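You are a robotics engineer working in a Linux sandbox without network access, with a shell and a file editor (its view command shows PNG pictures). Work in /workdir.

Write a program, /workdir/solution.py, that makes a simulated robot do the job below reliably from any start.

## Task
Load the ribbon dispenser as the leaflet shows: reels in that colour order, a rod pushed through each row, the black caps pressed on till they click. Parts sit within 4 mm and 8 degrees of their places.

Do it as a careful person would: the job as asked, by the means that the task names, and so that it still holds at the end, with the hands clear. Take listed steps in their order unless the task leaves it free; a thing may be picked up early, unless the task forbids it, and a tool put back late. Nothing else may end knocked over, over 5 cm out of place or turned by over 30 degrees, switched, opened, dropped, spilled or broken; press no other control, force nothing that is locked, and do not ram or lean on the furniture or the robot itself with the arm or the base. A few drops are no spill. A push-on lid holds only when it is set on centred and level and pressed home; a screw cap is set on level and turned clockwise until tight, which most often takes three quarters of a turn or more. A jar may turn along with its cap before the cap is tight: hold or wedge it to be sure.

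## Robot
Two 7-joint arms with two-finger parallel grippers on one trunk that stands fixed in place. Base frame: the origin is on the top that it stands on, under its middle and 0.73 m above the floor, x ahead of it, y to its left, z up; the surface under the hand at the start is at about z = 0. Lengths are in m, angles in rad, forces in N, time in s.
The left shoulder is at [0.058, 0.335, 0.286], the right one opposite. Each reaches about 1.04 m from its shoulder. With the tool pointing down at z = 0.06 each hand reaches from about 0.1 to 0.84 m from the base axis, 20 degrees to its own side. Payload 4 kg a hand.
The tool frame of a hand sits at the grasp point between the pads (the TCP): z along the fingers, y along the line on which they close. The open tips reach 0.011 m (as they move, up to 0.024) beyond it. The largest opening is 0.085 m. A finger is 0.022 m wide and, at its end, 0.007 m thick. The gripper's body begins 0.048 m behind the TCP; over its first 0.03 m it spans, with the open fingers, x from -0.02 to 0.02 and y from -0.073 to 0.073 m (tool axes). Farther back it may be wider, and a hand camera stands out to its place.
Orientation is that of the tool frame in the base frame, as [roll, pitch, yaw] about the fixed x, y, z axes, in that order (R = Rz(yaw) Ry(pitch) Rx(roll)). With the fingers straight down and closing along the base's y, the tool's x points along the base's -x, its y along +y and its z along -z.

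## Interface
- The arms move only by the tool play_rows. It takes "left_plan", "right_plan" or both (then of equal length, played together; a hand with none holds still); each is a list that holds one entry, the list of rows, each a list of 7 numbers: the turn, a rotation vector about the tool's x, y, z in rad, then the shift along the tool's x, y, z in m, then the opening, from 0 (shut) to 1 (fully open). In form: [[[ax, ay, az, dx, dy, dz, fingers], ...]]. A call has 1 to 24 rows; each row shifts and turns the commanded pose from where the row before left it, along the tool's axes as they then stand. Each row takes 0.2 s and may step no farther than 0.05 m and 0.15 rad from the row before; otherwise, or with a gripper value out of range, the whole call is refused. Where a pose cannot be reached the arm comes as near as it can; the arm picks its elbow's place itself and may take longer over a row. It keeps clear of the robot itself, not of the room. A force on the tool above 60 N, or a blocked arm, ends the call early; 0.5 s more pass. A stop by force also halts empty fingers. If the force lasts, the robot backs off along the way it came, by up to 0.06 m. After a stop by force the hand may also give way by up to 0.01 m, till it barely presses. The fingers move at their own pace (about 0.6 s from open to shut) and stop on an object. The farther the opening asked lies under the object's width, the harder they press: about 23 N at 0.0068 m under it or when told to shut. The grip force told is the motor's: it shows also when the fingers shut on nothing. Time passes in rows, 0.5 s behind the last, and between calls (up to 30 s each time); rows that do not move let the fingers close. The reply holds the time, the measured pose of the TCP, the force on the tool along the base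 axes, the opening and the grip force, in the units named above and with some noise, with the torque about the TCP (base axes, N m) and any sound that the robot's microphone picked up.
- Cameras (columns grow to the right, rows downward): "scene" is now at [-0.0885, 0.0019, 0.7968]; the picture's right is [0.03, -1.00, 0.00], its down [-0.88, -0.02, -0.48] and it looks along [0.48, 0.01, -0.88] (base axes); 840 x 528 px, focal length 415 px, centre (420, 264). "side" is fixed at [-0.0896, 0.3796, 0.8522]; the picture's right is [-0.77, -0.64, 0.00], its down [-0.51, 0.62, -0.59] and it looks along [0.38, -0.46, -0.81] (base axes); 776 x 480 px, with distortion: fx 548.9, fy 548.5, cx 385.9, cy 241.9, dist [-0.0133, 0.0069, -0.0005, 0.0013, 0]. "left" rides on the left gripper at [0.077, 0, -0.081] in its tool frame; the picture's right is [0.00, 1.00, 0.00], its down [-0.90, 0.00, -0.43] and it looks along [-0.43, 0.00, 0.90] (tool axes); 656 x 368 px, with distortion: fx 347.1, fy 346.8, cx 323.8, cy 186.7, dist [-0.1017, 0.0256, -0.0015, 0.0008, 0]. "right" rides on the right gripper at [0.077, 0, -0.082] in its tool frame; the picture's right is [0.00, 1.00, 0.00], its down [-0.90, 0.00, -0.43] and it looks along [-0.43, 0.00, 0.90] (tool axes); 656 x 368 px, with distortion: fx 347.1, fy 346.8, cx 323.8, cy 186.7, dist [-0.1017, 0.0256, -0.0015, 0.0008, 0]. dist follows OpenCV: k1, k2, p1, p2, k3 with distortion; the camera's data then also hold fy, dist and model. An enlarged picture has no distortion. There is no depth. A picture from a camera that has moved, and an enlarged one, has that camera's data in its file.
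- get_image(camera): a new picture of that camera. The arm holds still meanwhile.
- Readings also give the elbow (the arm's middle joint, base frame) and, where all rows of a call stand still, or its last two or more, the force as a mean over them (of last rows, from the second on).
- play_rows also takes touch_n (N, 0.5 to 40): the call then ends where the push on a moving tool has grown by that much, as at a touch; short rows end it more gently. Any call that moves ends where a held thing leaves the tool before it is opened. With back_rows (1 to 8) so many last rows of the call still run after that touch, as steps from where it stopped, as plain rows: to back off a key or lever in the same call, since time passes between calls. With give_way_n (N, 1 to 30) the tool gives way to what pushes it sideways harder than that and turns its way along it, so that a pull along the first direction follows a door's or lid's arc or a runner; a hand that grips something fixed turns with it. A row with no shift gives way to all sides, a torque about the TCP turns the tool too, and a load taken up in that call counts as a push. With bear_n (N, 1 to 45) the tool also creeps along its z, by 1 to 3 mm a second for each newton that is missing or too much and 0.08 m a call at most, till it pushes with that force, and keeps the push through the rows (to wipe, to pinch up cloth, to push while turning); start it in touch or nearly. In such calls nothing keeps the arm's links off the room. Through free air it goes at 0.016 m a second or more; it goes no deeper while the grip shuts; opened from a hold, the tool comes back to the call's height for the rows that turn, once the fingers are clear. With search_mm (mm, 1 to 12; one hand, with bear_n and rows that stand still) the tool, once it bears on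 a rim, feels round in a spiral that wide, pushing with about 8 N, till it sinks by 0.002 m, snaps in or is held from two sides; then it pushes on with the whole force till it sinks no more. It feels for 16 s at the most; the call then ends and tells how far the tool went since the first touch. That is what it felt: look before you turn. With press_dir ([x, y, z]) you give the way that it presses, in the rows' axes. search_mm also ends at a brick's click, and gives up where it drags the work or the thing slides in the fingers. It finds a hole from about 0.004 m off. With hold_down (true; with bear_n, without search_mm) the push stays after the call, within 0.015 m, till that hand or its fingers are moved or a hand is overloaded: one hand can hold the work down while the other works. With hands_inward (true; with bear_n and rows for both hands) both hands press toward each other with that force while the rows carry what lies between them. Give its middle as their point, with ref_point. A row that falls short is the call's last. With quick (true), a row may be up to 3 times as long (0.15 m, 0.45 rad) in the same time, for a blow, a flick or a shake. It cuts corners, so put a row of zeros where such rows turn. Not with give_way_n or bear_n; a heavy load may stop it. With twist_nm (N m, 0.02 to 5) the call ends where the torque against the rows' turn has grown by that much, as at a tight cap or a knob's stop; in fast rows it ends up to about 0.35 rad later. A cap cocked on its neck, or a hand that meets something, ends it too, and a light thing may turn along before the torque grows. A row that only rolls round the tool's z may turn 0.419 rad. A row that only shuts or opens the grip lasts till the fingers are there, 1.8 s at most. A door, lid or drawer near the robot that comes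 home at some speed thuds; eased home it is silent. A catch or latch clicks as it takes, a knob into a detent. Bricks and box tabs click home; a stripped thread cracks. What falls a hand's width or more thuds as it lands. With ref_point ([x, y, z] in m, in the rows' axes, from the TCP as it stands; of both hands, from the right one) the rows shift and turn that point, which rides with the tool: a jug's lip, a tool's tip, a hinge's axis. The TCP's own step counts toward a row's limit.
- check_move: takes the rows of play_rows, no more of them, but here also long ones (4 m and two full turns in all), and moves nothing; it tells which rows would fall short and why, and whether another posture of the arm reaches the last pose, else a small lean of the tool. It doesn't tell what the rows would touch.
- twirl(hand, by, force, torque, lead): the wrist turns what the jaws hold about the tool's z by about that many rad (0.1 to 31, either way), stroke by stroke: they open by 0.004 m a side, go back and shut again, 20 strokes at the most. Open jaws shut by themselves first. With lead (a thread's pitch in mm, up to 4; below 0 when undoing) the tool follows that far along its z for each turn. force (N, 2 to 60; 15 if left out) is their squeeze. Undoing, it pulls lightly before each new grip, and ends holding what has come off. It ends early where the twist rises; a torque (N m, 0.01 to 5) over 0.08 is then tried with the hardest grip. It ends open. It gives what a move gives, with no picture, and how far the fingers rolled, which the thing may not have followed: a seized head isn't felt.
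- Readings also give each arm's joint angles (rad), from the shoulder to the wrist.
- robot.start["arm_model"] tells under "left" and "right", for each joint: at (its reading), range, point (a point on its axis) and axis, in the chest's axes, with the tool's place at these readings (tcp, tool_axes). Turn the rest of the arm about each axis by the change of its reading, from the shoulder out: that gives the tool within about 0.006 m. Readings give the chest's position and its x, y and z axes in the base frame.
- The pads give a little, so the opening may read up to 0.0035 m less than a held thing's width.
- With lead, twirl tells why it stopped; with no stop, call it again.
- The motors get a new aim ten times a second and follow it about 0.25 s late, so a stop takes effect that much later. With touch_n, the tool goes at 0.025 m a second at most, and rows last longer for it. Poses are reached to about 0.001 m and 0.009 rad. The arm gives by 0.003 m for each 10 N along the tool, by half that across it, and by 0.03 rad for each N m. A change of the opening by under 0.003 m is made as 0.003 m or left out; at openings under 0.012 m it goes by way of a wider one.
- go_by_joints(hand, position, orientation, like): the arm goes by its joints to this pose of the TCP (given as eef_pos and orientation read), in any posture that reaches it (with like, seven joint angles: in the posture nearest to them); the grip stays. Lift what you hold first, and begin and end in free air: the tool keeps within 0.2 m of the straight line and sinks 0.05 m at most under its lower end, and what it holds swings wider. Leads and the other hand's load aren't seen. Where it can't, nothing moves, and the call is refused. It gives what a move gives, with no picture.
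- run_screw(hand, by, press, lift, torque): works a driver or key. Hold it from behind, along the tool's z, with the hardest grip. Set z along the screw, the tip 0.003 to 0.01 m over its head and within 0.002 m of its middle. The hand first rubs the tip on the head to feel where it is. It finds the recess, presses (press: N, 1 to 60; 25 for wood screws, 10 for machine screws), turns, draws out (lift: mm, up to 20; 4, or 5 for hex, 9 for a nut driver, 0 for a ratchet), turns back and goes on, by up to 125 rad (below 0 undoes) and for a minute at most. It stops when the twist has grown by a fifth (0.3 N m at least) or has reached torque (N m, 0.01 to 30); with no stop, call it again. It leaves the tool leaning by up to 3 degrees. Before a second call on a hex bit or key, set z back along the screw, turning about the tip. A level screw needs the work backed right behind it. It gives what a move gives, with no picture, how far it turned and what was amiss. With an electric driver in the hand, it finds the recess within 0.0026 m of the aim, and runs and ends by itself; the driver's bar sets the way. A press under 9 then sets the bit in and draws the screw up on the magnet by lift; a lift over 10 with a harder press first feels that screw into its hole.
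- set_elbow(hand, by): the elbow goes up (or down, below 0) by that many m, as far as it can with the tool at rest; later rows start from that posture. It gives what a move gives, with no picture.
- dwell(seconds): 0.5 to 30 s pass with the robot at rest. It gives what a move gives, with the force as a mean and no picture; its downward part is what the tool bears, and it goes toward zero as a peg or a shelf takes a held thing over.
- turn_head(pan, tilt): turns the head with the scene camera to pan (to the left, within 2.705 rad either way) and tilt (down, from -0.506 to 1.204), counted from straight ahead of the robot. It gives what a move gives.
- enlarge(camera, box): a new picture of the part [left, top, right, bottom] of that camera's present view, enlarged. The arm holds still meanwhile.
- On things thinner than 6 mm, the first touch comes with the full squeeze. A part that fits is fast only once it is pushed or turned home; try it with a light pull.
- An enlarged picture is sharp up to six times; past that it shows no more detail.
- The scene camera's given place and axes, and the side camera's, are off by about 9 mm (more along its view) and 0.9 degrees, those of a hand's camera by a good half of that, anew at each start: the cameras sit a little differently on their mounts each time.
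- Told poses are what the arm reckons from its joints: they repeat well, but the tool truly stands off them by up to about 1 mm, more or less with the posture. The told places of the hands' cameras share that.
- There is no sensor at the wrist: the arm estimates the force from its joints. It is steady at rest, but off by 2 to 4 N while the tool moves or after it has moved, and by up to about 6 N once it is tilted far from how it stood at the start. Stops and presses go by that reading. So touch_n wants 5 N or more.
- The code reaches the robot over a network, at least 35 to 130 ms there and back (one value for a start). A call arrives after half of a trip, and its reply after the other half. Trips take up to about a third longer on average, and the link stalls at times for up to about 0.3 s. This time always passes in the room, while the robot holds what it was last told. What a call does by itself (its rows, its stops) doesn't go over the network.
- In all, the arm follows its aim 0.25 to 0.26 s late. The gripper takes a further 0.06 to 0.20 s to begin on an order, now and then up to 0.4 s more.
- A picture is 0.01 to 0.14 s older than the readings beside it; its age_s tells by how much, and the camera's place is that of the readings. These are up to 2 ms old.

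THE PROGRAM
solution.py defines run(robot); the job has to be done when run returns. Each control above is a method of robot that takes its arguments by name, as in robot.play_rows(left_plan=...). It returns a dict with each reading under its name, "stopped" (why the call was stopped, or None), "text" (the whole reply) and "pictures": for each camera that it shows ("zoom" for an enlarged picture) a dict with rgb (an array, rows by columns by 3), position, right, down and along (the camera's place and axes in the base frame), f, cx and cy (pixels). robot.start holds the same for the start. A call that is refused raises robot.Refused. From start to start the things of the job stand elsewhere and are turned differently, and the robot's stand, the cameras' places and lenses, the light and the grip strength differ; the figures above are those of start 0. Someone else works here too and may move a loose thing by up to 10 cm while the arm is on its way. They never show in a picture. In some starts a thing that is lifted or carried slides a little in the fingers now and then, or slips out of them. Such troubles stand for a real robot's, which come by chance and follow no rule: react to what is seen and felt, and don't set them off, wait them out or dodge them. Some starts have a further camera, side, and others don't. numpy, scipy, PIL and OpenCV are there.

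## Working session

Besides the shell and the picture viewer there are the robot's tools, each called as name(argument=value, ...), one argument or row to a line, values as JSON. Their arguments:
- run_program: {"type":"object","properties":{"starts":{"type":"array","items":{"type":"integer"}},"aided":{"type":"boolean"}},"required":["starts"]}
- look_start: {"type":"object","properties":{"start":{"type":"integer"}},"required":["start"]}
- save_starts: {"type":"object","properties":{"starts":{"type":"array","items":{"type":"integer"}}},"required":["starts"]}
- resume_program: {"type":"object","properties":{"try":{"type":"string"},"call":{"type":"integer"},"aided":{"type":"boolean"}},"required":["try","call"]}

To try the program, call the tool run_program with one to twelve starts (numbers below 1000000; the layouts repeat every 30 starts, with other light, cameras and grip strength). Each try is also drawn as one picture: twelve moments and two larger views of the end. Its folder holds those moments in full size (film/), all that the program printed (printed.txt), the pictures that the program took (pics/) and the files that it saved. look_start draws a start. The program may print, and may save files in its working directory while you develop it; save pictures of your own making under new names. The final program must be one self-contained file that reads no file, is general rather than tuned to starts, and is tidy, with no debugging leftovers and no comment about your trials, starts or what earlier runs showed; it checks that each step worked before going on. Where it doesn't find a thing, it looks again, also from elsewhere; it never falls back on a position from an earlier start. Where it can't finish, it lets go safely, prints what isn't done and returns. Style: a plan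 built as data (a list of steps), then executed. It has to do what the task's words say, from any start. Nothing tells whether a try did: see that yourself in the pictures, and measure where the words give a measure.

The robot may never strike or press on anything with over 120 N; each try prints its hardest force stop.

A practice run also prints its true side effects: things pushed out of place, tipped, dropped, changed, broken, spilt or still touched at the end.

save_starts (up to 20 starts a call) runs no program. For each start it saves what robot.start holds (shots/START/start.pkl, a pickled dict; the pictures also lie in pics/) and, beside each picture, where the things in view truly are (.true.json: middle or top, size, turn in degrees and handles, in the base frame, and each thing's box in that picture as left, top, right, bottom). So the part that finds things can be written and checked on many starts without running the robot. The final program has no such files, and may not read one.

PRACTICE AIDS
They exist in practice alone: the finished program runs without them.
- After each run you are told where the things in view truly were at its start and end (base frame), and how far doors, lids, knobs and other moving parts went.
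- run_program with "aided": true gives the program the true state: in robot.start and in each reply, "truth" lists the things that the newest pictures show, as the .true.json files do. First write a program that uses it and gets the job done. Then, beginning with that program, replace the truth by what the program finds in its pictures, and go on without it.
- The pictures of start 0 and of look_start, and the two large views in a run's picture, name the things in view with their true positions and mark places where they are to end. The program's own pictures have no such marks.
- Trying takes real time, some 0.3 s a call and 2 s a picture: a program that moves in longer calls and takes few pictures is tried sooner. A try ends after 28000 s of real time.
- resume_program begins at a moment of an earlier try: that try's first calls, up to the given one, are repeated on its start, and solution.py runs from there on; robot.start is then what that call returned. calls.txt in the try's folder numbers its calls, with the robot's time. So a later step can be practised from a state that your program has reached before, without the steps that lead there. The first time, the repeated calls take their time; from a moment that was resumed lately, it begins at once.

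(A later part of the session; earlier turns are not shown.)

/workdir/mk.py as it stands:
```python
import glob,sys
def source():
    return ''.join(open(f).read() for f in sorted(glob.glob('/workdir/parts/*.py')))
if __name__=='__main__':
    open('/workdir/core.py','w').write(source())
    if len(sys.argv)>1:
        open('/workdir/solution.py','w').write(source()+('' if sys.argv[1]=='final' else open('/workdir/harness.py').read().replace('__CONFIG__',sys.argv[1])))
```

View /workdir/v/a.png

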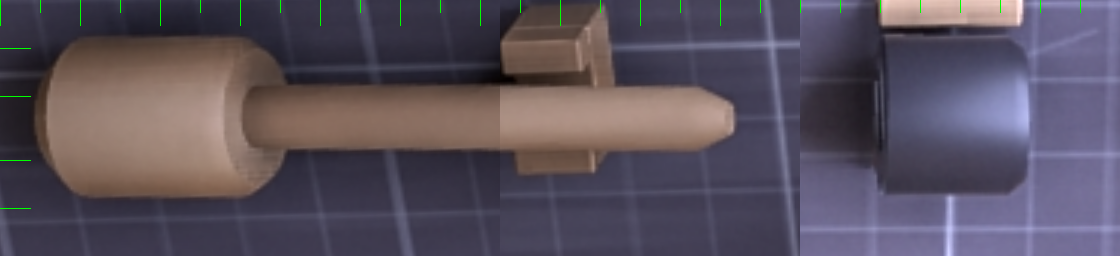

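```bash
cd /workdir && ls && wc -l parts/*.py harness.py mk.py dbg.py && cat parts/a_base.py parts/b_view.py parts/c_dispenser.py
```

```text
cal.pkl
cal0.npy
core.py
dbg.py
ds.py
fit0.py
harness.py
lib0.py
mk.py
parts
pics
runs
shots
solution.py
src
start0
t1.py
t2.py
t3.py
t4.py
t5.py
t6.py
t7.py
t8.py
t9.py
tools_m.py
v
   89 parts/a_base.py
  159 parts/b_view.py
  127 parts/c_dispenser.py
  193 parts/d_parts.py
   59 parts/e_leaflet.py
  232 parts/f_arm.py
  217 parts/g_bench.py
  334 parts/h_job.py
   88 harness.py
    7 mk.py
   27 dbg.py
 1532 total
"""Load the ribbon dispenser: reels in the leaflet's order, two rods, two caps.

Lengths are in metres and angles in radians. The dispenser's frame has its origin on the
table under its middle, x away from the robot and y along the rods, from head to cap.
"""
from dataclasses import dataclass, field, replace
from functools import cache, partial
from itertools import product, zip_longest
from typing import Callable, NamedTuple

import cv2
import numpy as np
from scipy.optimize import linear_sum_assignment
from scipy.spatial.transform import Rotation

X, Y, Z = np.eye(3)
RANDOM = np.random.default_rng(0)


class Trouble(Exception):
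    """An action did not come out as meant; the step may be tried again."""


# ---------------------------------------------------------------- geometry

def turn(vector):
    return Rotation.from_rotvec(vector).as_matrix()


def rotvec(matrix):
    return Rotation.from_matrix(matrix).as_rotvec()


def norm(v):
    return np.sqrt(np.einsum("...i,...i", v, v))


def unit(v):
    return v / (norm(v)[..., None] + 1e-12)


def flat(v):
    return v * [1, 1, 0]


def heading(angle):
    return np.array([np.cos(angle), np.sin(angle), 0.0])


def angle_between(a, b):
    return np.arccos(np.clip(unit(a) @ unit(b), -1, 1))


def angle_about(axis, a, b):
    return np.arctan2(np.cross(a, b) @ axis, a @ b)


def frame(x, z=-Z):
    """Axes with this x, and z as near to the given one as it can be."""
    x = unit(x)
    z = unit(z - (z @ x) * x)
    return np.column_stack([x, np.cross(z, x), z])


def swing(a, b):
    """The shortest rotation that takes direction a to direction b."""
    return turn(unit(np.cross(a, b)) * angle_between(a, b))


def box(x, y, z):
    return np.sort([x, y, z], axis=1).T


def box_distance(points, boxes):
    """Signed distance of each point from the nearest of the boxes."""
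    out = np.maximum(boxes[:, 0] - points[:, None], points[:, None] - boxes[:, 1])
    return (norm(np.maximum(out, 0)) + np.minimum(out.max(2), 0)).min(1)


def hidden(points, eye, boxes):
    """Which of the points a box hides from the eye."""
    ray = eye - points + 1e-9
    start = points + 0.0008 * unit(ray)
    near = (boxes[:, 0] + 1e-4 - start[:, None]) / ray[:, None]
    far = (boxes[:, 1] - 1e-4 - start[:, None]) / ray[:, None]
    enter, leave = np.minimum(near, far).max(2), np.maximum(near, far).min(2)
    return ((leave > np.maximum(enter, 0)) & (enter < 1)).any(1)


# ---------------------------------------------------------------- pictures

def sample(image, uv):
    """Bilinear values of an image at pixel places of any shape; zero outside it."""
    points = np.asarray(uv, np.float32).reshape(-1, 2)
    grid = np.resize(points, (len(points) // 1024 + 1, 1024, 2))
    values = cv2.remap(image, grid, None, cv2.INTER_LINEAR)
    return values.reshape(-1, *image.shape[2:])[:len(points)].reshape(uv.shape[:-1] + image.shape[2:])


def blur(image, sigma):
    return cv2.GaussianBlur(image, (0, 0), sigma)


def peaks(score, count, apart):
    """The highest places of a map as (value, row, column), at least so many cells apart."""
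    score, found = score.copy(), []
    for _ in range(count):
        row, column = np.unravel_index(np.argmax(score), score.shape)
        found.append((score[row, column], row, column))
        cv2.circle(score, (int(column), int(row)), apart, float(score.min()), -1)
    return found


def climb(score, states, spread, levels, tidy=lambda states: states):
    """Improves the best of many states by random steps, ever smaller on ever sharper pictures."""
    for coarseness, keep in levels:
        values = score(states, coarseness)
        best = np.argsort(-values)[:keep]
        states, values = states[best], values[best]
        shape = (len(states), max(6, 400 // len(states)))
        for _ in range(6):
            steps = RANDOM.normal(size=(*shape, len(spread))) * RANDOM.uniform(0.2, 1.3, (*shape, 1))
            tries = tidy((states[:, None] + coarseness * spread * steps).reshape(-1, len(spread)))
            scores = np.column_stack([values, score(tries, coarseness).reshape(shape)])
            tries = np.concatenate([states[:, None], tries.reshape(*shape, -1)], 1)
            states, values = tries[np.arange(len(states)), scores.argmax(1)], scores.max(1)
    return states[np.argmax(values)], values.max()


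# Colours as (red against blue, green against both) in logarithms, counted from a dull grey,
# and the least share of that which is left in shade or sheen.
DULL = np.array([0.03, -0.08])
RIBBONS = {"red": (0.47, -0.35), "orange": (0.69, 0.11), "yellow": (0.63, 0.36), "green": (-0.15, 0.51),
           "teal": (-0.66, 0.42), "blue": (-0.68, 0.04), "purple": (-0.30, -0.28), "pink": (0.08, -0.22)}
PALETTE = {**{name: (tint, 0.7) for name, tint in RIBBONS.items()},
           "wood": ((0.27, 0.09), 0.9), "table": ((0.08, 0.08), 0), "board": ((-0.12, 0), 0)}


def colour_tables():
    """For each colour, how likely it is at each place of the plane of tints."""
    tints = np.stack(np.meshgrid(*[np.linspace(-2, 2, 401)] * 2), -1)
    odds = {}
    for name, (tint, least) in PALETTE.items():
        share = np.clip(tints @ tint / np.dot(tint, tint), least, 1.8 if name in RIBBONS else 1.2)
        odds[name] = (1 + (norm(tints - share[..., None] * tint) / 0.08) ** 2) ** -4
    return {name: np.float32(value / sum(odds.values())) for name, value in odds.items()}


COLOURS = colour_tables()


@dataclass
class Camera:
    """What is learnt about a camera: how it sits off its told place, and its picture of grey."""
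    name: str
    mount: np.ndarray = field(default_factory=lambda: np.zeros(6))
    grey: np.ndarray = field(default_factory=lambda: np.ones(3))


class View:
    """One picture, freed of distortion, and the geometry of the camera that took it."""

    def __init__(self, picture, camera):
        self.camera = camera
        self.told_eye = np.array(picture["position"], float)
        u, _, vt = np.linalg.svd(np.array([picture[k] for k in ("right", "down", "along")], float).T)
        self.told_axes = u @ vt
        self.focal = float(picture["f"])
        self.centre = np.array([picture["cx"], picture["cy"]], float) - 0.5
        self.rgb = np.asarray(picture["rgb"], np.float32)
        if np.any(picture.get("dist", 0)):
            told, plain = (np.array([[self.focal, 0, self.centre[0]], [0, f, self.centre[1]], [0, 0, 1]])
                           for f in (picture["fy"], self.focal))
            self.rgb = cv2.undistort(self.rgb, told, np.array(picture["dist"], float), None, plain)
        self.tone = blur(np.sqrt(self.rgb + 4), 0.9)
        self.size = np.array(self.rgb.shape[1::-1])

    @property
    def eye(self):
        return self.told_eye + self.told_axes @ self.camera.mount[:3]

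    @property
    def axes(self):
        return self.told_axes @ turn(self.camera.mount[3:])

    def project(self, points):
        local = (points - self.eye) @ self.axes
        return local[..., :2] / np.maximum(local[..., 2:], 0.005) * self.focal + self.centre

    def ray(self, uv):
        return unit(self.axes @ [*(uv - self.centre) / self.focal, 1])

    def on_level(self, uv, z):
        ray = self.ray(uv)
        return self.eye + ray * (z - self.eye[2]) / min(ray[2], -0.01)

    def crisp_edges(self, point):
        """Thin, sharp edges as vectors at twice their normal's angle, without the board's fine lines."""
        size = 2 * int(0.00055 * self.scale(point) + 0.5) + 1
        tone = cv2.morphologyEx(self.tone, cv2.MORPH_OPEN, np.ones((size, size), np.uint8))
        gx, gy = (cv2.Sobel(tone, -1, *order) / 8 for order in ((1, 0), (0, 1)))
        ridge = cv2.Canny(np.int16(100 * gx), np.int16(100 * gy), 5, 10, L2gradient=True) > 0
        doubled = np.dstack([(gx * gx - gy * gy).sum(2), 2 * (gx * gy).sum(2)])
        return doubled * (ridge / (norm(doubled) + 0.06))[..., None]

    def likeness(self, colour, point):
        """From 0 to 1, how much each pixel has that colour; black is judged at the size it has there."""
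        light = np.log((blur(self.rgb, 1.0) + 3) / np.float32(self.camera.grey))
        if colour == "black":
            shade, shrink = light.max(2), min(1, 500 / self.scale(point))
            small = cv2.resize(np.uint8(np.clip(160 + 40 * shade, 0, 255)), None, fx=shrink, fy=shrink)
            around = (np.float32(cv2.resize(cv2.medianBlur(small, 31), tuple(self.size))) - 160) / 40
            return np.clip((around - shade - 0.05) / 0.5, 0, 1)
        tint = light @ np.float32([[2 ** -0.5, -6 ** -0.5], [0, 2 * 6 ** -0.5], [-2 ** -0.5, -6 ** -0.5]]) - DULL
        return sample(COLOURS[colour], 200 + 100 * tint) * np.clip(light.max(2) + 2.6, 0, 1)

    def inside(self, uv, margin=3):
        return ((uv >= margin) & (uv <= self.size - 1 - margin)).all(-1)

    def scale(self, point):
        """Pixels per metre at that point."""
        return self.focal / ((point - self.eye) @ self.axes[:, 2])

    def best_outline(self, outlines, normal, span):
        """Of many outlines of a bright thing, spread over that span, the one that fits best."""
        light, out = blur(self.tone.mean(2), max(1, span / 20)), max(1.5, span / 12) * normal
        drop = sample(light, outlines - out) - sample(light, outlines + out)
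        return outlines[np.argmax((np.tanh(drop) * self.inside(outlines, 6)).sum(1))]

    def nearest_edges(self, uv, normal, span):
        """For each place, the offset of the best edge along its normal, and whether there is one."""
        steps = np.arange(-span - 1, span + 1.01, 0.5)
        tangent = normal[:, ::-1] * [-1, 1]
        line = uv[:, None] + steps[:, None] * normal[:, None]
        profile = sum(sample(self.tone, line + k * tangent[:, None]) for k in range(-2, 3)) / 5
        slope, steps = norm(profile[:, 2:] - profile[:, :-2]), steps[1:-1]
        best = np.clip(np.argmax(slope * np.exp(-0.5 * (steps / span) ** 2), 1), 1, len(steps) - 2)
        a, b, c = (slope[np.arange(len(uv)), best + k] for k in (-1, 0, 1))
        offset = steps[best] + 0.25 * np.clip((a - c) / np.minimum(a - 2 * b + c, -1e-6), -2, 2)
        return offset, (b >= np.maximum(a, c)) & (b > 0.2)


def plane_grid(origin, u, v, half_u, half_v, cell):
    """Points of a plane, rows along u and columns along v."""
    a, b = np.arange(-half_u, half_u, cell), np.arange(-half_v, half_v, cell)
    return origin + a[:, None, None] * u + b[None, :, None] * v


# ---------------------------------------------------------------- the dispenser

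BOARD_Z, WALL_Z, AXLE_Z = 0.012, 0.060, 0.042
ROW_X, PITCH, WALL_IN, WALL_OUT = 0.040, 0.0318, 0.063, 0.073
WALLS = [box((-0.07, 0.07), (s * WALL_IN, s * WALL_OUT), (BOARD_Z, WALL_Z)) for s in (1, -1)]
RAILS = [box((s * a, s * b), (-WALL_IN, WALL_IN), (BOARD_Z, 0.0284))
         for s in (1, -1) for a, b in ((0.0102, 0.0187), (0.062, 0.0706))]
DIVIDERS = [box((s * 0.0187, s * 0.0615), (k * PITCH - 0.0053, k * PITCH + 0.0053), (BOARD_Z, 0.0336))
            for s in (1, -1) for k in (-1, 0, 1)]
SOLIDS = np.array(WALLS + RAILS + DIVIDERS)
BOARD = box((-0.145, 0.125), (-0.35, 0.35), (-1, BOARD_Z))
HAND_MOUNT, HEAD_MOUNT = (0.004, 0.008), (0.006, 0.01)  # how far a camera may be shifted and turned
EDGE_SPAN = 0.0025  # neighbouring edges lie farther apart than twice this


def top_edges(boxes, along_x, along_y):
    """Points on the upper edges of boxes, each with its edge's direction, clockwise from above."""
    return [(np.where(way, low + t * (high - low), [*corner[:2], high[2]]), sense * way)
            for low, high in boxes for way, count, senses in ((X, along_x, (-1, 1)), (Y, along_y, (1, -1)))
            for corner, sense in zip((low, high), senses) for t in (np.arange(count) + 1) / (count + 1)]


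EDGE_POINTS, EDGE_WAYS = map(np.array, zip(*top_edges(WALLS, 18, 3), *top_edges(RAILS, 0, 14),
                                           *top_edges(DIVIDERS, 5, 0)))


class Dispenser:
    """Where the dispenser stands, as x, y and yaw."""

    def __init__(self, place):
        self.place, self.solids = np.array(place, float), SOLIDS

    @property
    def axes(self):
        return turn(self.place[2] * Z)

    def at(self, local):
        return np.asarray(local) @ self.axes.T + flat(self.place)

    def local(self, points):
        return (points - flat(self.place)) @ self.axes

    @property
    def way(self):
        """The direction in which the rods go in."""
        return self.axes[:, 1]

    def distance(self, points):
        return box_distance(self.local(points), np.array([*SOLIDS, BOARD]))

    def edges_in(self, view, span):
        """The model's edge points that the view should show, with the edges found near them."""
        points = self.at(EDGE_POINTS)
        uv = view.project(points)
        normal = unit(view.project(self.at(EDGE_POINTS + 1e-4 * EDGE_WAYS)) - uv)[:, ::-1] * [1, -1]
        shown = view.inside(uv, 5) & ~hidden(EDGE_POINTS, self.local(view.eye), self.solids)
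        index = np.flatnonzero(shown)
        uv, normal, scale = uv[index], normal[index], view.scale(points.mean(0))
        if span > EDGE_SPAN:
            shifts = plane_grid(0 * Z, X, Y, span, span, span / 15).reshape(-1, 1, 3)
            uv = view.best_outline(view.project(points[index] + shifts), normal, span * scale)
        offset, found = view.nearest_edges(uv, normal, max(2, min(span, EDGE_SPAN) * scale))
        return index[found], (uv + offset[:, None] * normal)[found], normal[found], len(index)

    def adjust(self, views, edges, place_sigma, mount_sigma, outlier):
        """Moves the place, and the mount of the views' camera, onto the edges. Tells what is left over."""
        camera = views[0].camera
        sigma = np.r_[place_sigma, place_sigma, 5 * place_sigma, np.repeat(mount_sigma, 3)]
        first, step = np.r_[self.place, camera.mount], np.zeros(9)
        prior = np.r_[0, 0, 0, camera.mount] / (sigma + 1e-12) * (sigma > 0)

        def misses(x):
            self.place, camera.mount = np.split(first + x * sigma, [3])
            return np.concatenate([((v.project(self.at(EDGE_POINTS[i])) - uv) * n).sum(1) / v.scale(flat(self.place))
                                   for v, (i, uv, n, _) in zip(views, edges)])

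        miss = misses(step)
        slope = np.array([(misses(1e-3 * e) - miss) / 1e-3 for e in np.eye(9)]).T
        for _ in range(8):
            weight = 1 / (1 + ((miss + slope @ step) / outlier) ** 2) / 0.0004 ** 2
            step = -np.linalg.solve(slope.T @ (slope * weight[:, None]) + np.eye(9), slope.T @ (weight * miss) + prior)
        return abs(misses(step))

    def fit(self, views, spans, place_sigma, mount_sigma=(0, 0)):
        """Fits to the edges found within ever smaller spans. Tells what share of them agree."""
        for span in spans:
            edges = [self.edges_in(view, span) for view in views]
            miss = self.adjust(views, edges, place_sigma, mount_sigma, span / 4)
        return np.sum(miss < 0.0006) / max(40, sum(shown for *_, shown in edges))

    def fit_with_hand_camera(self, views):
        """Like fit. Each of the arm's poses is a little off, so each view's edges are picked by a fit of its own."""
        self.fit(views, (0.02, 0.01, 0.005), 0.02, HAND_MOUNT)
        for _ in range(2):
            edges = []
            for view in views:
                alone = Dispenser(self.place)
                alone.fit([view], (0.004, 0.002, 0.002, 0.001), 0.003)
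                edges.append(alone.edges_in(view, 0.001))
            miss = self.adjust(views, edges, 0.02, HAND_MOUNT, 0.002)
        return np.sum(miss < 0.001) / max(40, sum(shown for *_, shown in edges))

    def grey(self, views):
        """The colour in which these views show the grey tops of the walls."""
        points = self.at([[x, y, WALL_Z] for x in np.linspace(-0.06, 0.06, 13) for y in (-0.068, 0.068)])
        values = [sample(v.rgb, uv)[v.inside(uv)] for v in views for uv in [v.project(points)]]
        return np.median(np.concatenate(values), 0) + 1


def dispenser_guesses(view):
    """Places where the view shows two pale bars as long and as far apart as the walls."""
    pale, cell, found = np.log(blur(view.rgb.min(2), 0.7) + 10), 0.002, []
    for yaw in np.radians(np.arange(-45, 46, 3)):
        grid = plane_grid(np.array([0.38, 0, WALL_Z]), heading(yaw), heading(yaw + np.pi / 2), 0.45, 0.6, cell)
        top = sample(pale, view.project(grid))
        ridge = np.tanh(top - np.maximum(np.roll(top, 9, 1), np.roll(top, -9, 1)))
        beyond = cv2.blur(ridge, (3, 9))
        bar = cv2.blur(ridge, (3, 69)) - 0.1 * (np.roll(beyond, 41, 0) + np.roll(beyond, -41, 0))
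        score = np.minimum(np.roll(bar, 34, 1), np.roll(bar, -34, 1))
        found += [(value, *grid[row, column, :2], yaw) for value, row, column in peaks(score, 3, 25)]
    guesses = []
    for _, *place in sorted(found, reverse=True):
        if all(norm(np.subtract(place, other)[:2]) > 0.05 for other in guesses):
            guesses.append(place)
    return guesses[:3]
```

```bash
cd /workdir && cat parts/d_parts.py parts/f_arm.py
```

```text
# ---------------------------------------------------------------- reels, rods and caps

@dataclass(frozen=True)
class Kind:
    """A sort of part, turned about its axis. The axis points to a rod's tip and out of a cap's bore."""
    name: str
    hand: str
    bodies: tuple  # cylinders: radius, from, to, and the count of points on each side line
    width: float  # where it is gripped
    opening: float  # of the fingers, to go round it
    depth: float  # of its axis beyond the TCP
    grips: tuple  # places along the axis to grip it by, the best first
    spots: int  # how many spots of its colour are tried in a picture
    rings: tuple = ()  # circles on its ends: radius and place along the axis
    bands: tuple = ()  # circles round its flank, likewise

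    @property
    def reach(self):
        return max(np.hypot(radius, end) for radius, *ends, _ in self.bodies for end in ends)


ROD_TIP, ROD_NECK, ROD_END, CAP_END, RIBBON_RADIUS = 0.0915, -0.0675, -0.0915, 0.009, 0.023
REEL = Kind("reel", "left", ((0.024, -0.010, 0.010, 3),), 0.048, 0.066, 0.013, (0, 0.005, -0.005), 4,
            rings=tuple(product((0.0065, 0.012, 0.017), (0.010, -0.010))), bands=((0.024, 0.0085), (0.024, -0.0085)))
ROD = Kind("rod", "right", ((0.004, ROD_NECK, ROD_TIP - 0.001, 16), (0.010, ROD_END, ROD_NECK, 5)),
           0.008, 0.020, 0.019, (-0.0085, -0.025, -0.045, 0.010), 12)
CAP = Kind("cap", "left", ((0.00975, -CAP_END, CAP_END, 7),), 0.0195, 0.034, 0.020, (-0.005, 0, 0.005), 10)
LYING_Z, SURE = 0.028, 0.4
ROUGH = ((0.003, 40), (0.0015, 12), (0.0007, 3))
EXACT = ((0.003, 120), (0.0015, 60), (0.0008, 30), (0.0004, 8), (0.0002, 2))


class Outline:
    """The edges of a kind of part as one view would show them, for many poses at once."""

    def __init__(self, kind, colour, view, point, hider=None):
        self.view, self.scale, self.hider, self.layers = view, view.scale(point), hider, {}
        self.image = np.dstack([view.crisp_edges(point), view.likeness(colour, point)])
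        self.colour_weight = 0.15 if kind is CAP else 0.3
        rows = []  # place along the axis, radius, angle from the eye, length, body, facing, on the flank, side line

        def circle(radius, along, body, facing, on_flank, count):
            rows.extend((along, radius, angle, 2 * np.pi * radius / count, body, facing, on_flank, 0)
                        for angle in round_of(count))

        for body, (radius, start, end, count) in enumerate(kind.bodies):
            rows += [(start + (end - start) * (k + 0.5) / count, min(radius, RIBBON_RADIUS), side * np.pi / 2,
                      (end - start) / count, body, 0, 0, 1) for k in range(count) for side in (1, -1)]
            for along, facing in ((start, -1), (end, 1)):
                circle(radius, along, body, facing, 1, 22 if radius > 0.005 else 6)
        for radius, along in kind.rings:
            circle(radius, along, 0, np.sign(along), 0, 10)
        for radius, along in kind.bands:
            circle(radius, along, 0, 0, 1, 22)
        self.along, self.radius, angle, self.length, body, self.facing, on_flank, side = np.float32(rows).T
        self.on_flank, self.side, self.cos = on_flank > 0, side > 0, np.cos(angle)
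        self.middle = np.float32([(start + end) / 2 for _, start, end, _ in kind.bodies])[body.astype(int)]
        self.bodies = np.float32(body[:, None] == range(len(kind.bodies)))
        self.girth = np.float32([np.pi * radius + 2 * (end - start) for radius, start, end, _ in kind.bodies])
        self.points = np.column_stack([self.along, self.radius * self.cos, self.radius * np.sin(angle)])
        self.ways = np.column_stack([side, -np.sin(angle) * (1 - side), self.cos * (1 - side)])

    def trace(self, states):
        """Pixel places, outward normals and bodies' middles; weights as an edge and as a bound."""
        centre = np.float32((states[:, :3] - self.view.eye) @ self.view.axes)
        axis = np.float32(states[:, 3:] @ self.view.axes)
        eye_along = -(centre * axis).sum(1, keepdims=True)
        to_eye = -centre - eye_along * axis
        axes = np.stack([axis, unit(to_eye), np.cross(axis, unit(to_eye))], 1)
        points, ways = centre[:, None] + self.points @ axes, self.ways @ axes
        middle = centre[:, None] + self.middle[:, None] * axis[:, None]
        xy, middle = (p[..., :2] / np.maximum(p[..., 2:], 0.005) for p in (points, middle))
        normal = (ways[..., :2] - xy * ways[..., 2:])[..., ::-1] * np.float32([1, -1])
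        stretch = norm(normal) + 1e-6
        normal *= (np.sign((normal * (xy - middle)).sum(-1)) / stretch)[..., None]
        face = (eye_along - self.along) * self.facing / norm(centre)[:, None]
        flank = self.on_flank & (self.cos * norm(to_eye)[:, None] > self.radius)
        edge = np.where(flank | self.side, 1, np.clip(4 * face, 0, 1) * np.where(self.on_flank, 1, 0.7))
        bound = self.on_flank & (self.facing != 0) & ((face > 0) != flank) | self.side
        uv, middle = (p * self.view.focal + np.float32(self.view.centre) for p in (xy, middle))
        weight = self.length * np.minimum(stretch, 1) * self.view.inside(uv, 4)
        if self.hider:
            weight = weight * ~self.hider(states[:, None, :3] + self.along[:, None] * states[:, None, 3:])
        return uv, normal, middle, edge * weight, bound * weight

    def score(self, states, coarseness):
        """From about 0 to 1, how well the picture bears out each pose by its edges and its colour."""
        width = max(0.8, 0.6 * coarseness * self.scale)
        if coarseness not in self.layers:
            layer = blur(self.image, width)
            layer[..., :2] *= 2.5 * width
            layer[..., :2] /= np.maximum(1, norm(layer[..., :2]))[..., None]
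            self.layers[coarseness] = layer
        uv, normal, middle, edge, bound = self.trace(states)
        gap = (1.5 * width + 0.0005 * self.scale) * normal
        on, inner, outer, core = (sample(self.layers[coarseness], places) for places in
                                  (uv, uv - gap, uv + gap, (uv + middle) / 2))
        x, y = np.moveaxis(normal, -1, 0)
        aligned = np.maximum(on[..., 0] * (x * x - y * y) + on[..., 1] * 2 * x * y, 0)
        edges = (aligned * edge) @ self.bodies / (edge @ self.bodies + 0.4 * self.girth)
        colour = (((inner + core) / 2 - outer)[..., 2] * bound) @ self.bodies / (bound @ self.bodies + 0.1 * self.girth)
        by_body = 1.3 * (1 - self.colour_weight) * edges + self.colour_weight * colour
        return (by_body.mean(1) + by_body.min(1)) / 2


def round_of(count):
    return (np.arange(count) + 0.5) * 2 * np.pi / count


def with_unit_axes(states):
    return np.column_stack([states[:, :3], unit(states[:, 3:])])


def lying(states):
    """The poses, kept to the heights at which a part can lie."""
    return np.column_stack([states[:, :2], np.clip(states[:, 2], 0.008, 0.07), unit(states[:, 3:])])


@dataclass(eq=False)
class Part:
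    """One reel, rod or cap, and where it was last seen."""
    kind: Kind
    colour: str
    centre: np.ndarray = None
    axis: np.ndarray = None
    score: float = 0.0

    def __str__(self):
        return f"{self.colour} {self.kind.name}"

    def at(self, along):
        return self.centre + along * self.axis

    def distance(self, points):
        along = (points - self.centre) @ self.axis
        across = norm(points - self.centre - along[..., None] * self.axis)
        outs = [np.stack([across - radius, np.maximum(start - along, along - end)], -1)
                for radius, start, end, _ in self.kind.bodies]
        return np.min([norm(np.maximum(out, 0)) + np.minimum(out.max(-1), 0) for out in outs], 0)

    def points(self):
        """Points all over its surface."""
        local = [(along, radius * np.cos(angle), radius * np.sin(angle)) for radius, start, end, count in self.kind.bodies
                 for along in np.linspace(start, end, count) for angle in round_of(12)]
        return self.centre + np.array(local) @ frame(self.axis, RANDOM.normal(size=3)).T

    def match(self, views, states, tidy=with_unit_axes, levels=EXACT, hider=None):
        """The part as these views show it, sought from those poses."""
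        outlines = [Outline(self.kind, self.colour, view, states[:, :3].mean(0), hider) for view in views]
        seen = self.best_match(outlines, states, tidy, levels)
        if self.kind is CAP and sum(seen.bore_evidence(view) for view in views) < 0:
            seen.axis = -seen.axis
        return seen

    def best_match(self, outlines, states, tidy, levels):
        state, score = climb(lambda states, coarseness: np.mean([o.score(states, coarseness) for o in outlines], 0),
                             tidy(states), np.repeat([1, 1.3 / self.kind.reach], 3), levels, tidy)
        return Part(self.kind, self.colour, state[:3], state[3:], score)

    def bore_evidence(self, view):
        """Above zero where the view shows a cap's dark bore on its axis' end, or a blank face on the other."""
        facing = unit(view.eye - self.centre) @ self.axis
        face, across = self.at(np.copysign(CAP_END, facing)), frame(self.axis, view.eye - self.centre)[:, 1:]
        ring = np.array([heading(angle)[:2] for angle in round_of(16)]) @ across.T
        bore, rim = (np.median(sample(view.rgb.mean(2), view.project(face + radius * ring))) + 3
                     for radius in (0.002, 0.0072))
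        return facing * abs(facing) * np.clip(np.log(rim / bore) - 0.2, -0.25, 0.25)

    def sightings(self, view, odds):
        """Matches at the likeliest spots of one view, weighed by the odds that it lies there."""
        outline, found = Outline(self.kind, self.colour, view, view.on_level(view.size / 2, LYING_Z)), []
        size, likeness = self.kind.bodies[-1][0] * outline.scale / 2, outline.image[..., 2]
        spots = [(value * odds(spot, view) ** 3, *spot)
                 for value, row, column in peaks(blur(likeness, size) - blur(likeness, 3 * size), 50, int(3 * size))
                 for spot in [view.on_level(np.array([column, row]), LYING_Z)] if value > 0.08]
        for value, *spot in sorted(spots, reverse=True)[:self.kind.spots]:
            if value > 0:
                states = poses_near(np.array(spot), self.kind.bodies[-1][0] / 2, count=1500)
                if self.kind is ROD:
                    states[:, 3:] = unit(flat(states[:, 3:])) + 0.04 * Z
                    states[:, :3] -= (ROD_NECK + ROD_END) / 2 * states[:, 3:]
                seen = self.best_match([outline], states, lying, ROUGH)
                found.append(replace(seen, score=seen.score * odds(seen.centre, view)))
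        return found


def poses_near(centre, spread, axis=None, wobble=0.0, count=3000):
    """Random poses round a place, turned any way unless an axis is given."""
    axes = RANDOM.normal(size=(count, 3))
    return np.column_stack([centre + spread * RANDOM.normal(size=(count, 3)),
                            axes if axis is None else axis + wobble * axes])


# ---------------------------------------------------------------- the arms

WIDEST, LEAST_SPAN, MOST_SPAN = 0.085, 0.258, 0.70
CAMERA_SEAT, CAMERA_WAY = np.array([0.077, 0, -0.081]), np.array([-0.43, 0, 0.90])


class Pose(NamedTuple):
    """A place and axes of the tool."""
    p: np.ndarray
    R: np.ndarray

    def at(self, local):
        return self.p + local @ self.R.T

    def moved(self, shift):
        return Pose(self.p + shift, self.R)

    def back(self, distance):
        return self.moved(-distance * self.R[:, 2])

    def raised(self, height):
        return self.moved(max(0, height - self.p[2]) * Z)

    def turned(self, vector, pivot):
        return Pose(pivot + turn(vector) @ (self.p - pivot), turn(vector) @ self.R)

    def toward(self, other, share):
        return Pose(self.p + share * (other.p - self.p), self.R @ turn(share * rotvec(self.R.T @ other.R)))

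    @property
    def tilt(self):
        return angle_between(self.R[:, 2], -Z)


def finger_reach(opening):
    """How far the finger tips stand beyond the TCP."""
    return 0.024 - 0.057 * (1 - np.sqrt(1 - (opening / 0.114 - 0.103) ** 2))


@cache
def hand_points(opening):
    """Points all over the pads, finger links, body, wrist and camera, in the tool's frame."""
    tip, gap = finger_reach(opening), opening / 2
    blocks = [((-0.011, 0.011), (gap, gap + 0.007), (tip - 0.037, tip), 0.008),
              ((-0.0135, 0.0135), (gap, gap + 0.025), (-0.048, tip - 0.037), 0.014),
              ((-0.02, 0.02), (0, 0.073), (-0.078, -0.048), 0.02),
              ((-0.04, 0.04), (0, 0.045), (-0.33, -0.085), 0.045),
              ((0.045, 0.1), (0, 0.025), (-0.115, -0.068), 0.028)]
    half = np.array([point for *spans, cell in blocks for point in
                     product(*(np.linspace(a, b, int(np.ceil((b - a) / cell)) + 1) for a, b in spans))])
    return np.concatenate([half, half * [1, -1, 1]])


def holding(hold, centre, axis, roll=0.0):
    """The pose that puts a held part (given in the tool's frame) there, rolled about its axis."""
    closing = np.cross(axis, Z if abs(axis[2]) < 0.99 else X) * np.copysign(1, hold.axis[0])
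    R = turn(roll * axis) @ frame(axis, closing) @ frame(hold.axis, Y).T
    return Pose(centre - R @ hold.centre, R)


class Arm:
    """One arm: its readings, the pose that it was last told, and what it holds."""

    def __init__(self, robot, side):
        self.robot, self.side, self.camera = robot, side, Camera(side)
        self.inward = -Y if side == "left" else Y
        self.rest = Pose(np.array([0.36, 0, 0.36]) - 0.4 * self.inward, frame(self.inward))
        model = robot.start["arm_model"][side]
        points, axes = np.array(model["point"]), np.array(model["axis"])
        self.shoulder = np.array([*points[0, :2], points[1, 2]]) + robot.start["chest position"]
        links = np.diff([points[1], points[3], points[5], model["tcp"]], axis=0)
        self.upper, self.lower, self.hand = norm(links)
        self.roll_signs = np.sign((axes[::2] * [Z, *links]).sum(1))
        self.read(robot.start)
        self.aim, self.opening, self.part, self.hold = self.pose, self.width, None, None

    def read(self, reply):
        self.pose = Pose(np.array(reply[f"{self.side}_eef_pos"]),
                         Rotation.from_euler("xyz", reply[f"{self.side}_orientation"]).as_matrix())
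        self.width, self.force = reply[f"{self.side}_width"], np.array(reply[f"{self.side}_wrist_force"])

    def look(self):
        return View(self.robot.get_image(camera=self.side)["pictures"][self.side], self.camera)

    def wrist(self, pose):
        return pose.back(self.hand).p - self.shoulder

    def posture(self, pose):
        """The joint angles that reach the pose with the elbow straight up."""
        wrist, tool = self.wrist(pose), pose.R[:, 2]
        across = unit(np.cross(Z, wrist))
        elbow = np.arccos(np.clip((wrist @ wrist - self.upper ** 2 - self.lower ** 2)
                                  / (2 * self.upper * self.lower), -1, 1))
        lift = angle_between(Z, wrist) - np.arctan2(self.lower * np.sin(elbow), self.upper + self.lower * np.cos(elbow))
        forearm = turn((lift + elbow) * across) @ Z
        hinge = unit(np.cross(forearm, tool))
        rolls = self.roll_signs * [angle_about(Z, Y, across), 0, angle_about(forearm, across, hinge),
                                   angle_about(tool, hinge, -pose.R[:, 1])]
        return np.insert(rolls, [1, 2, 3], [lift, elbow, angle_between(forearm, tool)])

    def reaches(self, pose):
        return (LEAST_SPAN - 0.002 < norm(self.wrist(pose)) < MOST_SPAN and
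                (abs(self.posture(pose)) < [2.2, 2.0, 1, 3, 2.0, 1.95, 2.7]).all())

    def leaned(self, pose, axis=Y, pivot=None, least=LEAST_SPAN):
        """The pose, leaned about the axis just so far that the wrist keeps clear of the shoulder."""
        axis = axis * np.sign(np.cross(axis, -pose.R[:, 2]) @ (pose.p - self.shoulder + 0.1 * X))
        for angle in np.arange(0, 0.9, 0.01):
            leaned = pose.turned(angle * axis, pose.p if pivot is None else pivot)
            if norm(self.wrist(leaned)) >= least:
                break
        return leaned

    def unwound(self, start, end):
        """Poses on the way from start to end by which the last joint stays within its range."""
        twist = self.roll_signs[3] * (self.posture(end)[6] - self.posture(start)[6]) * Z
        twist = twist if norm(twist) > 2 else 0 * Z
        plain = Pose(end.p, end.R @ turn(-twist))
        return [Pose(p, R @ turn(share * twist)) for share in np.linspace(0, 1, 7)
                for p, R in [start.toward(plain, share)]]

    def rows(self, way, step):
        """The rows of play_rows that lead along these poses."""
        rows, last = [], self.aim
        for start, end in zip([self.aim, *way], way):
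            count = int(max(norm(end.p - start.p) / step, norm(rotvec(start.R.T @ end.R)) / 0.13) + 0.999) or 1
            for k in range(1, count + 1):
                pose = start.toward(end, k / count)
                pose = pose if end is way[-1] and k == count else self.leaned(pose, least=LEAST_SPAN - 0.006)
                pieces = int(norm(rotvec(last.R.T @ pose.R)) / 0.145) + 1
                for left in range(pieces, 0, -1):
                    then = last.toward(pose, 1 / left)
                    rows.append([*rotvec(last.R.T @ then.R).tolist(), *((then.p - last.p) @ last.R).tolist(),
                                 min(1.0, float(self.opening) / WIDEST)])
                    last = then
        return rows

    def arrived(self, reply, goal, free):
        """Takes in the reply to a move, and tells whether it ran to its end. Raises if it went wrong."""
        self.read(reply)
        short = norm(self.pose.p - goal.p) > (0.006 if free else 0.015) or norm(rotvec(goal.R.T @ self.pose.R)) > 0.15
        self.aim = self.pose if reply["stopped"] or short else goal.toward(self.pose, 0.4 if free else 0)
        if self.part and self.width < self.part.kind.width - 0.004:
            part = self.let_be()
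            raise Trouble(f"the {part} slipped out of the fingers")
        if short and not reply["stopped"]:
            raise Trouble(f"the {self.side} arm fell short of its aim")
        return not reply["stopped"]

    def go(self, *way, step=0.04, opening=None, touch=None, free=True):
        """Moves along the poses. With a touch force it tells whether it got there; else a stop raises."""
        self.opening = self.opening if opening is None else opening
        rows, options = self.rows(way, step), {"touch_n": touch} if touch else {}
        for first in range(0, len(rows), 24):
            reply = self.robot.play_rows(**{f"{self.side}_plan": [rows[first:first + 24]]}, **options)
            if reply["stopped"]:
                break
        done = self.arrived(reply, way[-1], free and not touch)
        if not done and not touch:
            raise Trouble(f"the {self.side} arm was stopped: {reply['stopped']}")
        return done

    def feel(self, goal, force, slack, step=0.005):
        """Feels its way straight to the goal, and tells whether it came within the slack of it.

        The force is only an estimate, so a touch counts once it has come twice at the same place.
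        """
        way, left = unit(goal.p - self.aim.p), np.inf
        for _ in range(8):
            done = self.go(goal, step=step, touch=force)
            before, left = left, (goal.p - self.pose.p) @ way
            if done or left < slack:
                return True
            if left > before - 0.0015:
                break
            self.go(goal.moved(-(left + 0.003) * way))
        return False

    def grip(self, opening):
        self.go(self.aim, opening=opening, free=False)

    def take(self, part):
        """Shuts the fingers on the part."""
        self.grip(0)
        if abs(self.width - part.kind.width + 0.001) > 0.0035:
            self.grip(min(WIDEST, max(part.kind.opening, self.width + 0.012)))
            raise Trouble(f"the fingers did not shut on the {part} as they should")
        self.part = part
        self.note_hold(part)

    def note_hold(self, seen):
        """Keeps how the part lies in the tool's frame, where the pads centre it between them."""
        centre, axis = np.array([seen.centre - self.pose.p, seen.axis]) @ self.pose.R
        axis = unit(axis * [1, 0, 1])
        self.hold = Part(seen.kind, seen.colour, centre * [1, 0, 1], axis)

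    def held(self, pose):
        """The held part as it would lie with the tool at that pose."""
        return Part(self.hold.kind, self.hold.colour, pose.at(self.hold.centre), pose.R @ self.hold.axis)

    def let_be(self):
        """Notes that the part is no longer held, and where it was left."""
        part, left = self.part, self.held(self.pose)
        part.centre, part.axis, self.part, self.hold = left.centre, left.axis, None, None
        return part

    def release(self):
        self.grip(self.let_be().kind.width + 0.011)

    def placing(self, centre, axis):
        """The pose, as upright as can be, that puts the held part there."""
        if self.hold.kind is REEL:
            axis = axis * np.sign((axis @ self.inward) * self.hold.axis[0])
        return self.leaned(holding(self.hold, centre, axis), axis, centre)

    def behind(self, point, way):
        """The pose in which the front corner of the shut fingers lies just under that point."""
        R, corner = frame(way + 0.365 * Z), point - 0.003 * Z
        return self.leaned(Pose(corner - R @ [0.011, 0, finger_reach(0)], R), way, corner)

    def get_ready(self):
        """Goes to the rest pose in the posture from which the whole job is within reach."""
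        self.go(self.aim.raised(self.rest.p[2]))
        if self.side == "right":
            self.go(Pose(self.rest.p, self.aim.R))
        reply = self.robot.go_by_joints(hand=self.side, position=self.rest.p.tolist(),
                                        orientation=Rotation.from_matrix(self.rest.R).as_euler("xyz").tolist(),
                                        like=self.posture(self.rest).tolist())
        if not self.arrived(reply, self.rest, True):
            raise Trouble(f"the {self.side} arm was stopped: {reply['stopped']}")
```

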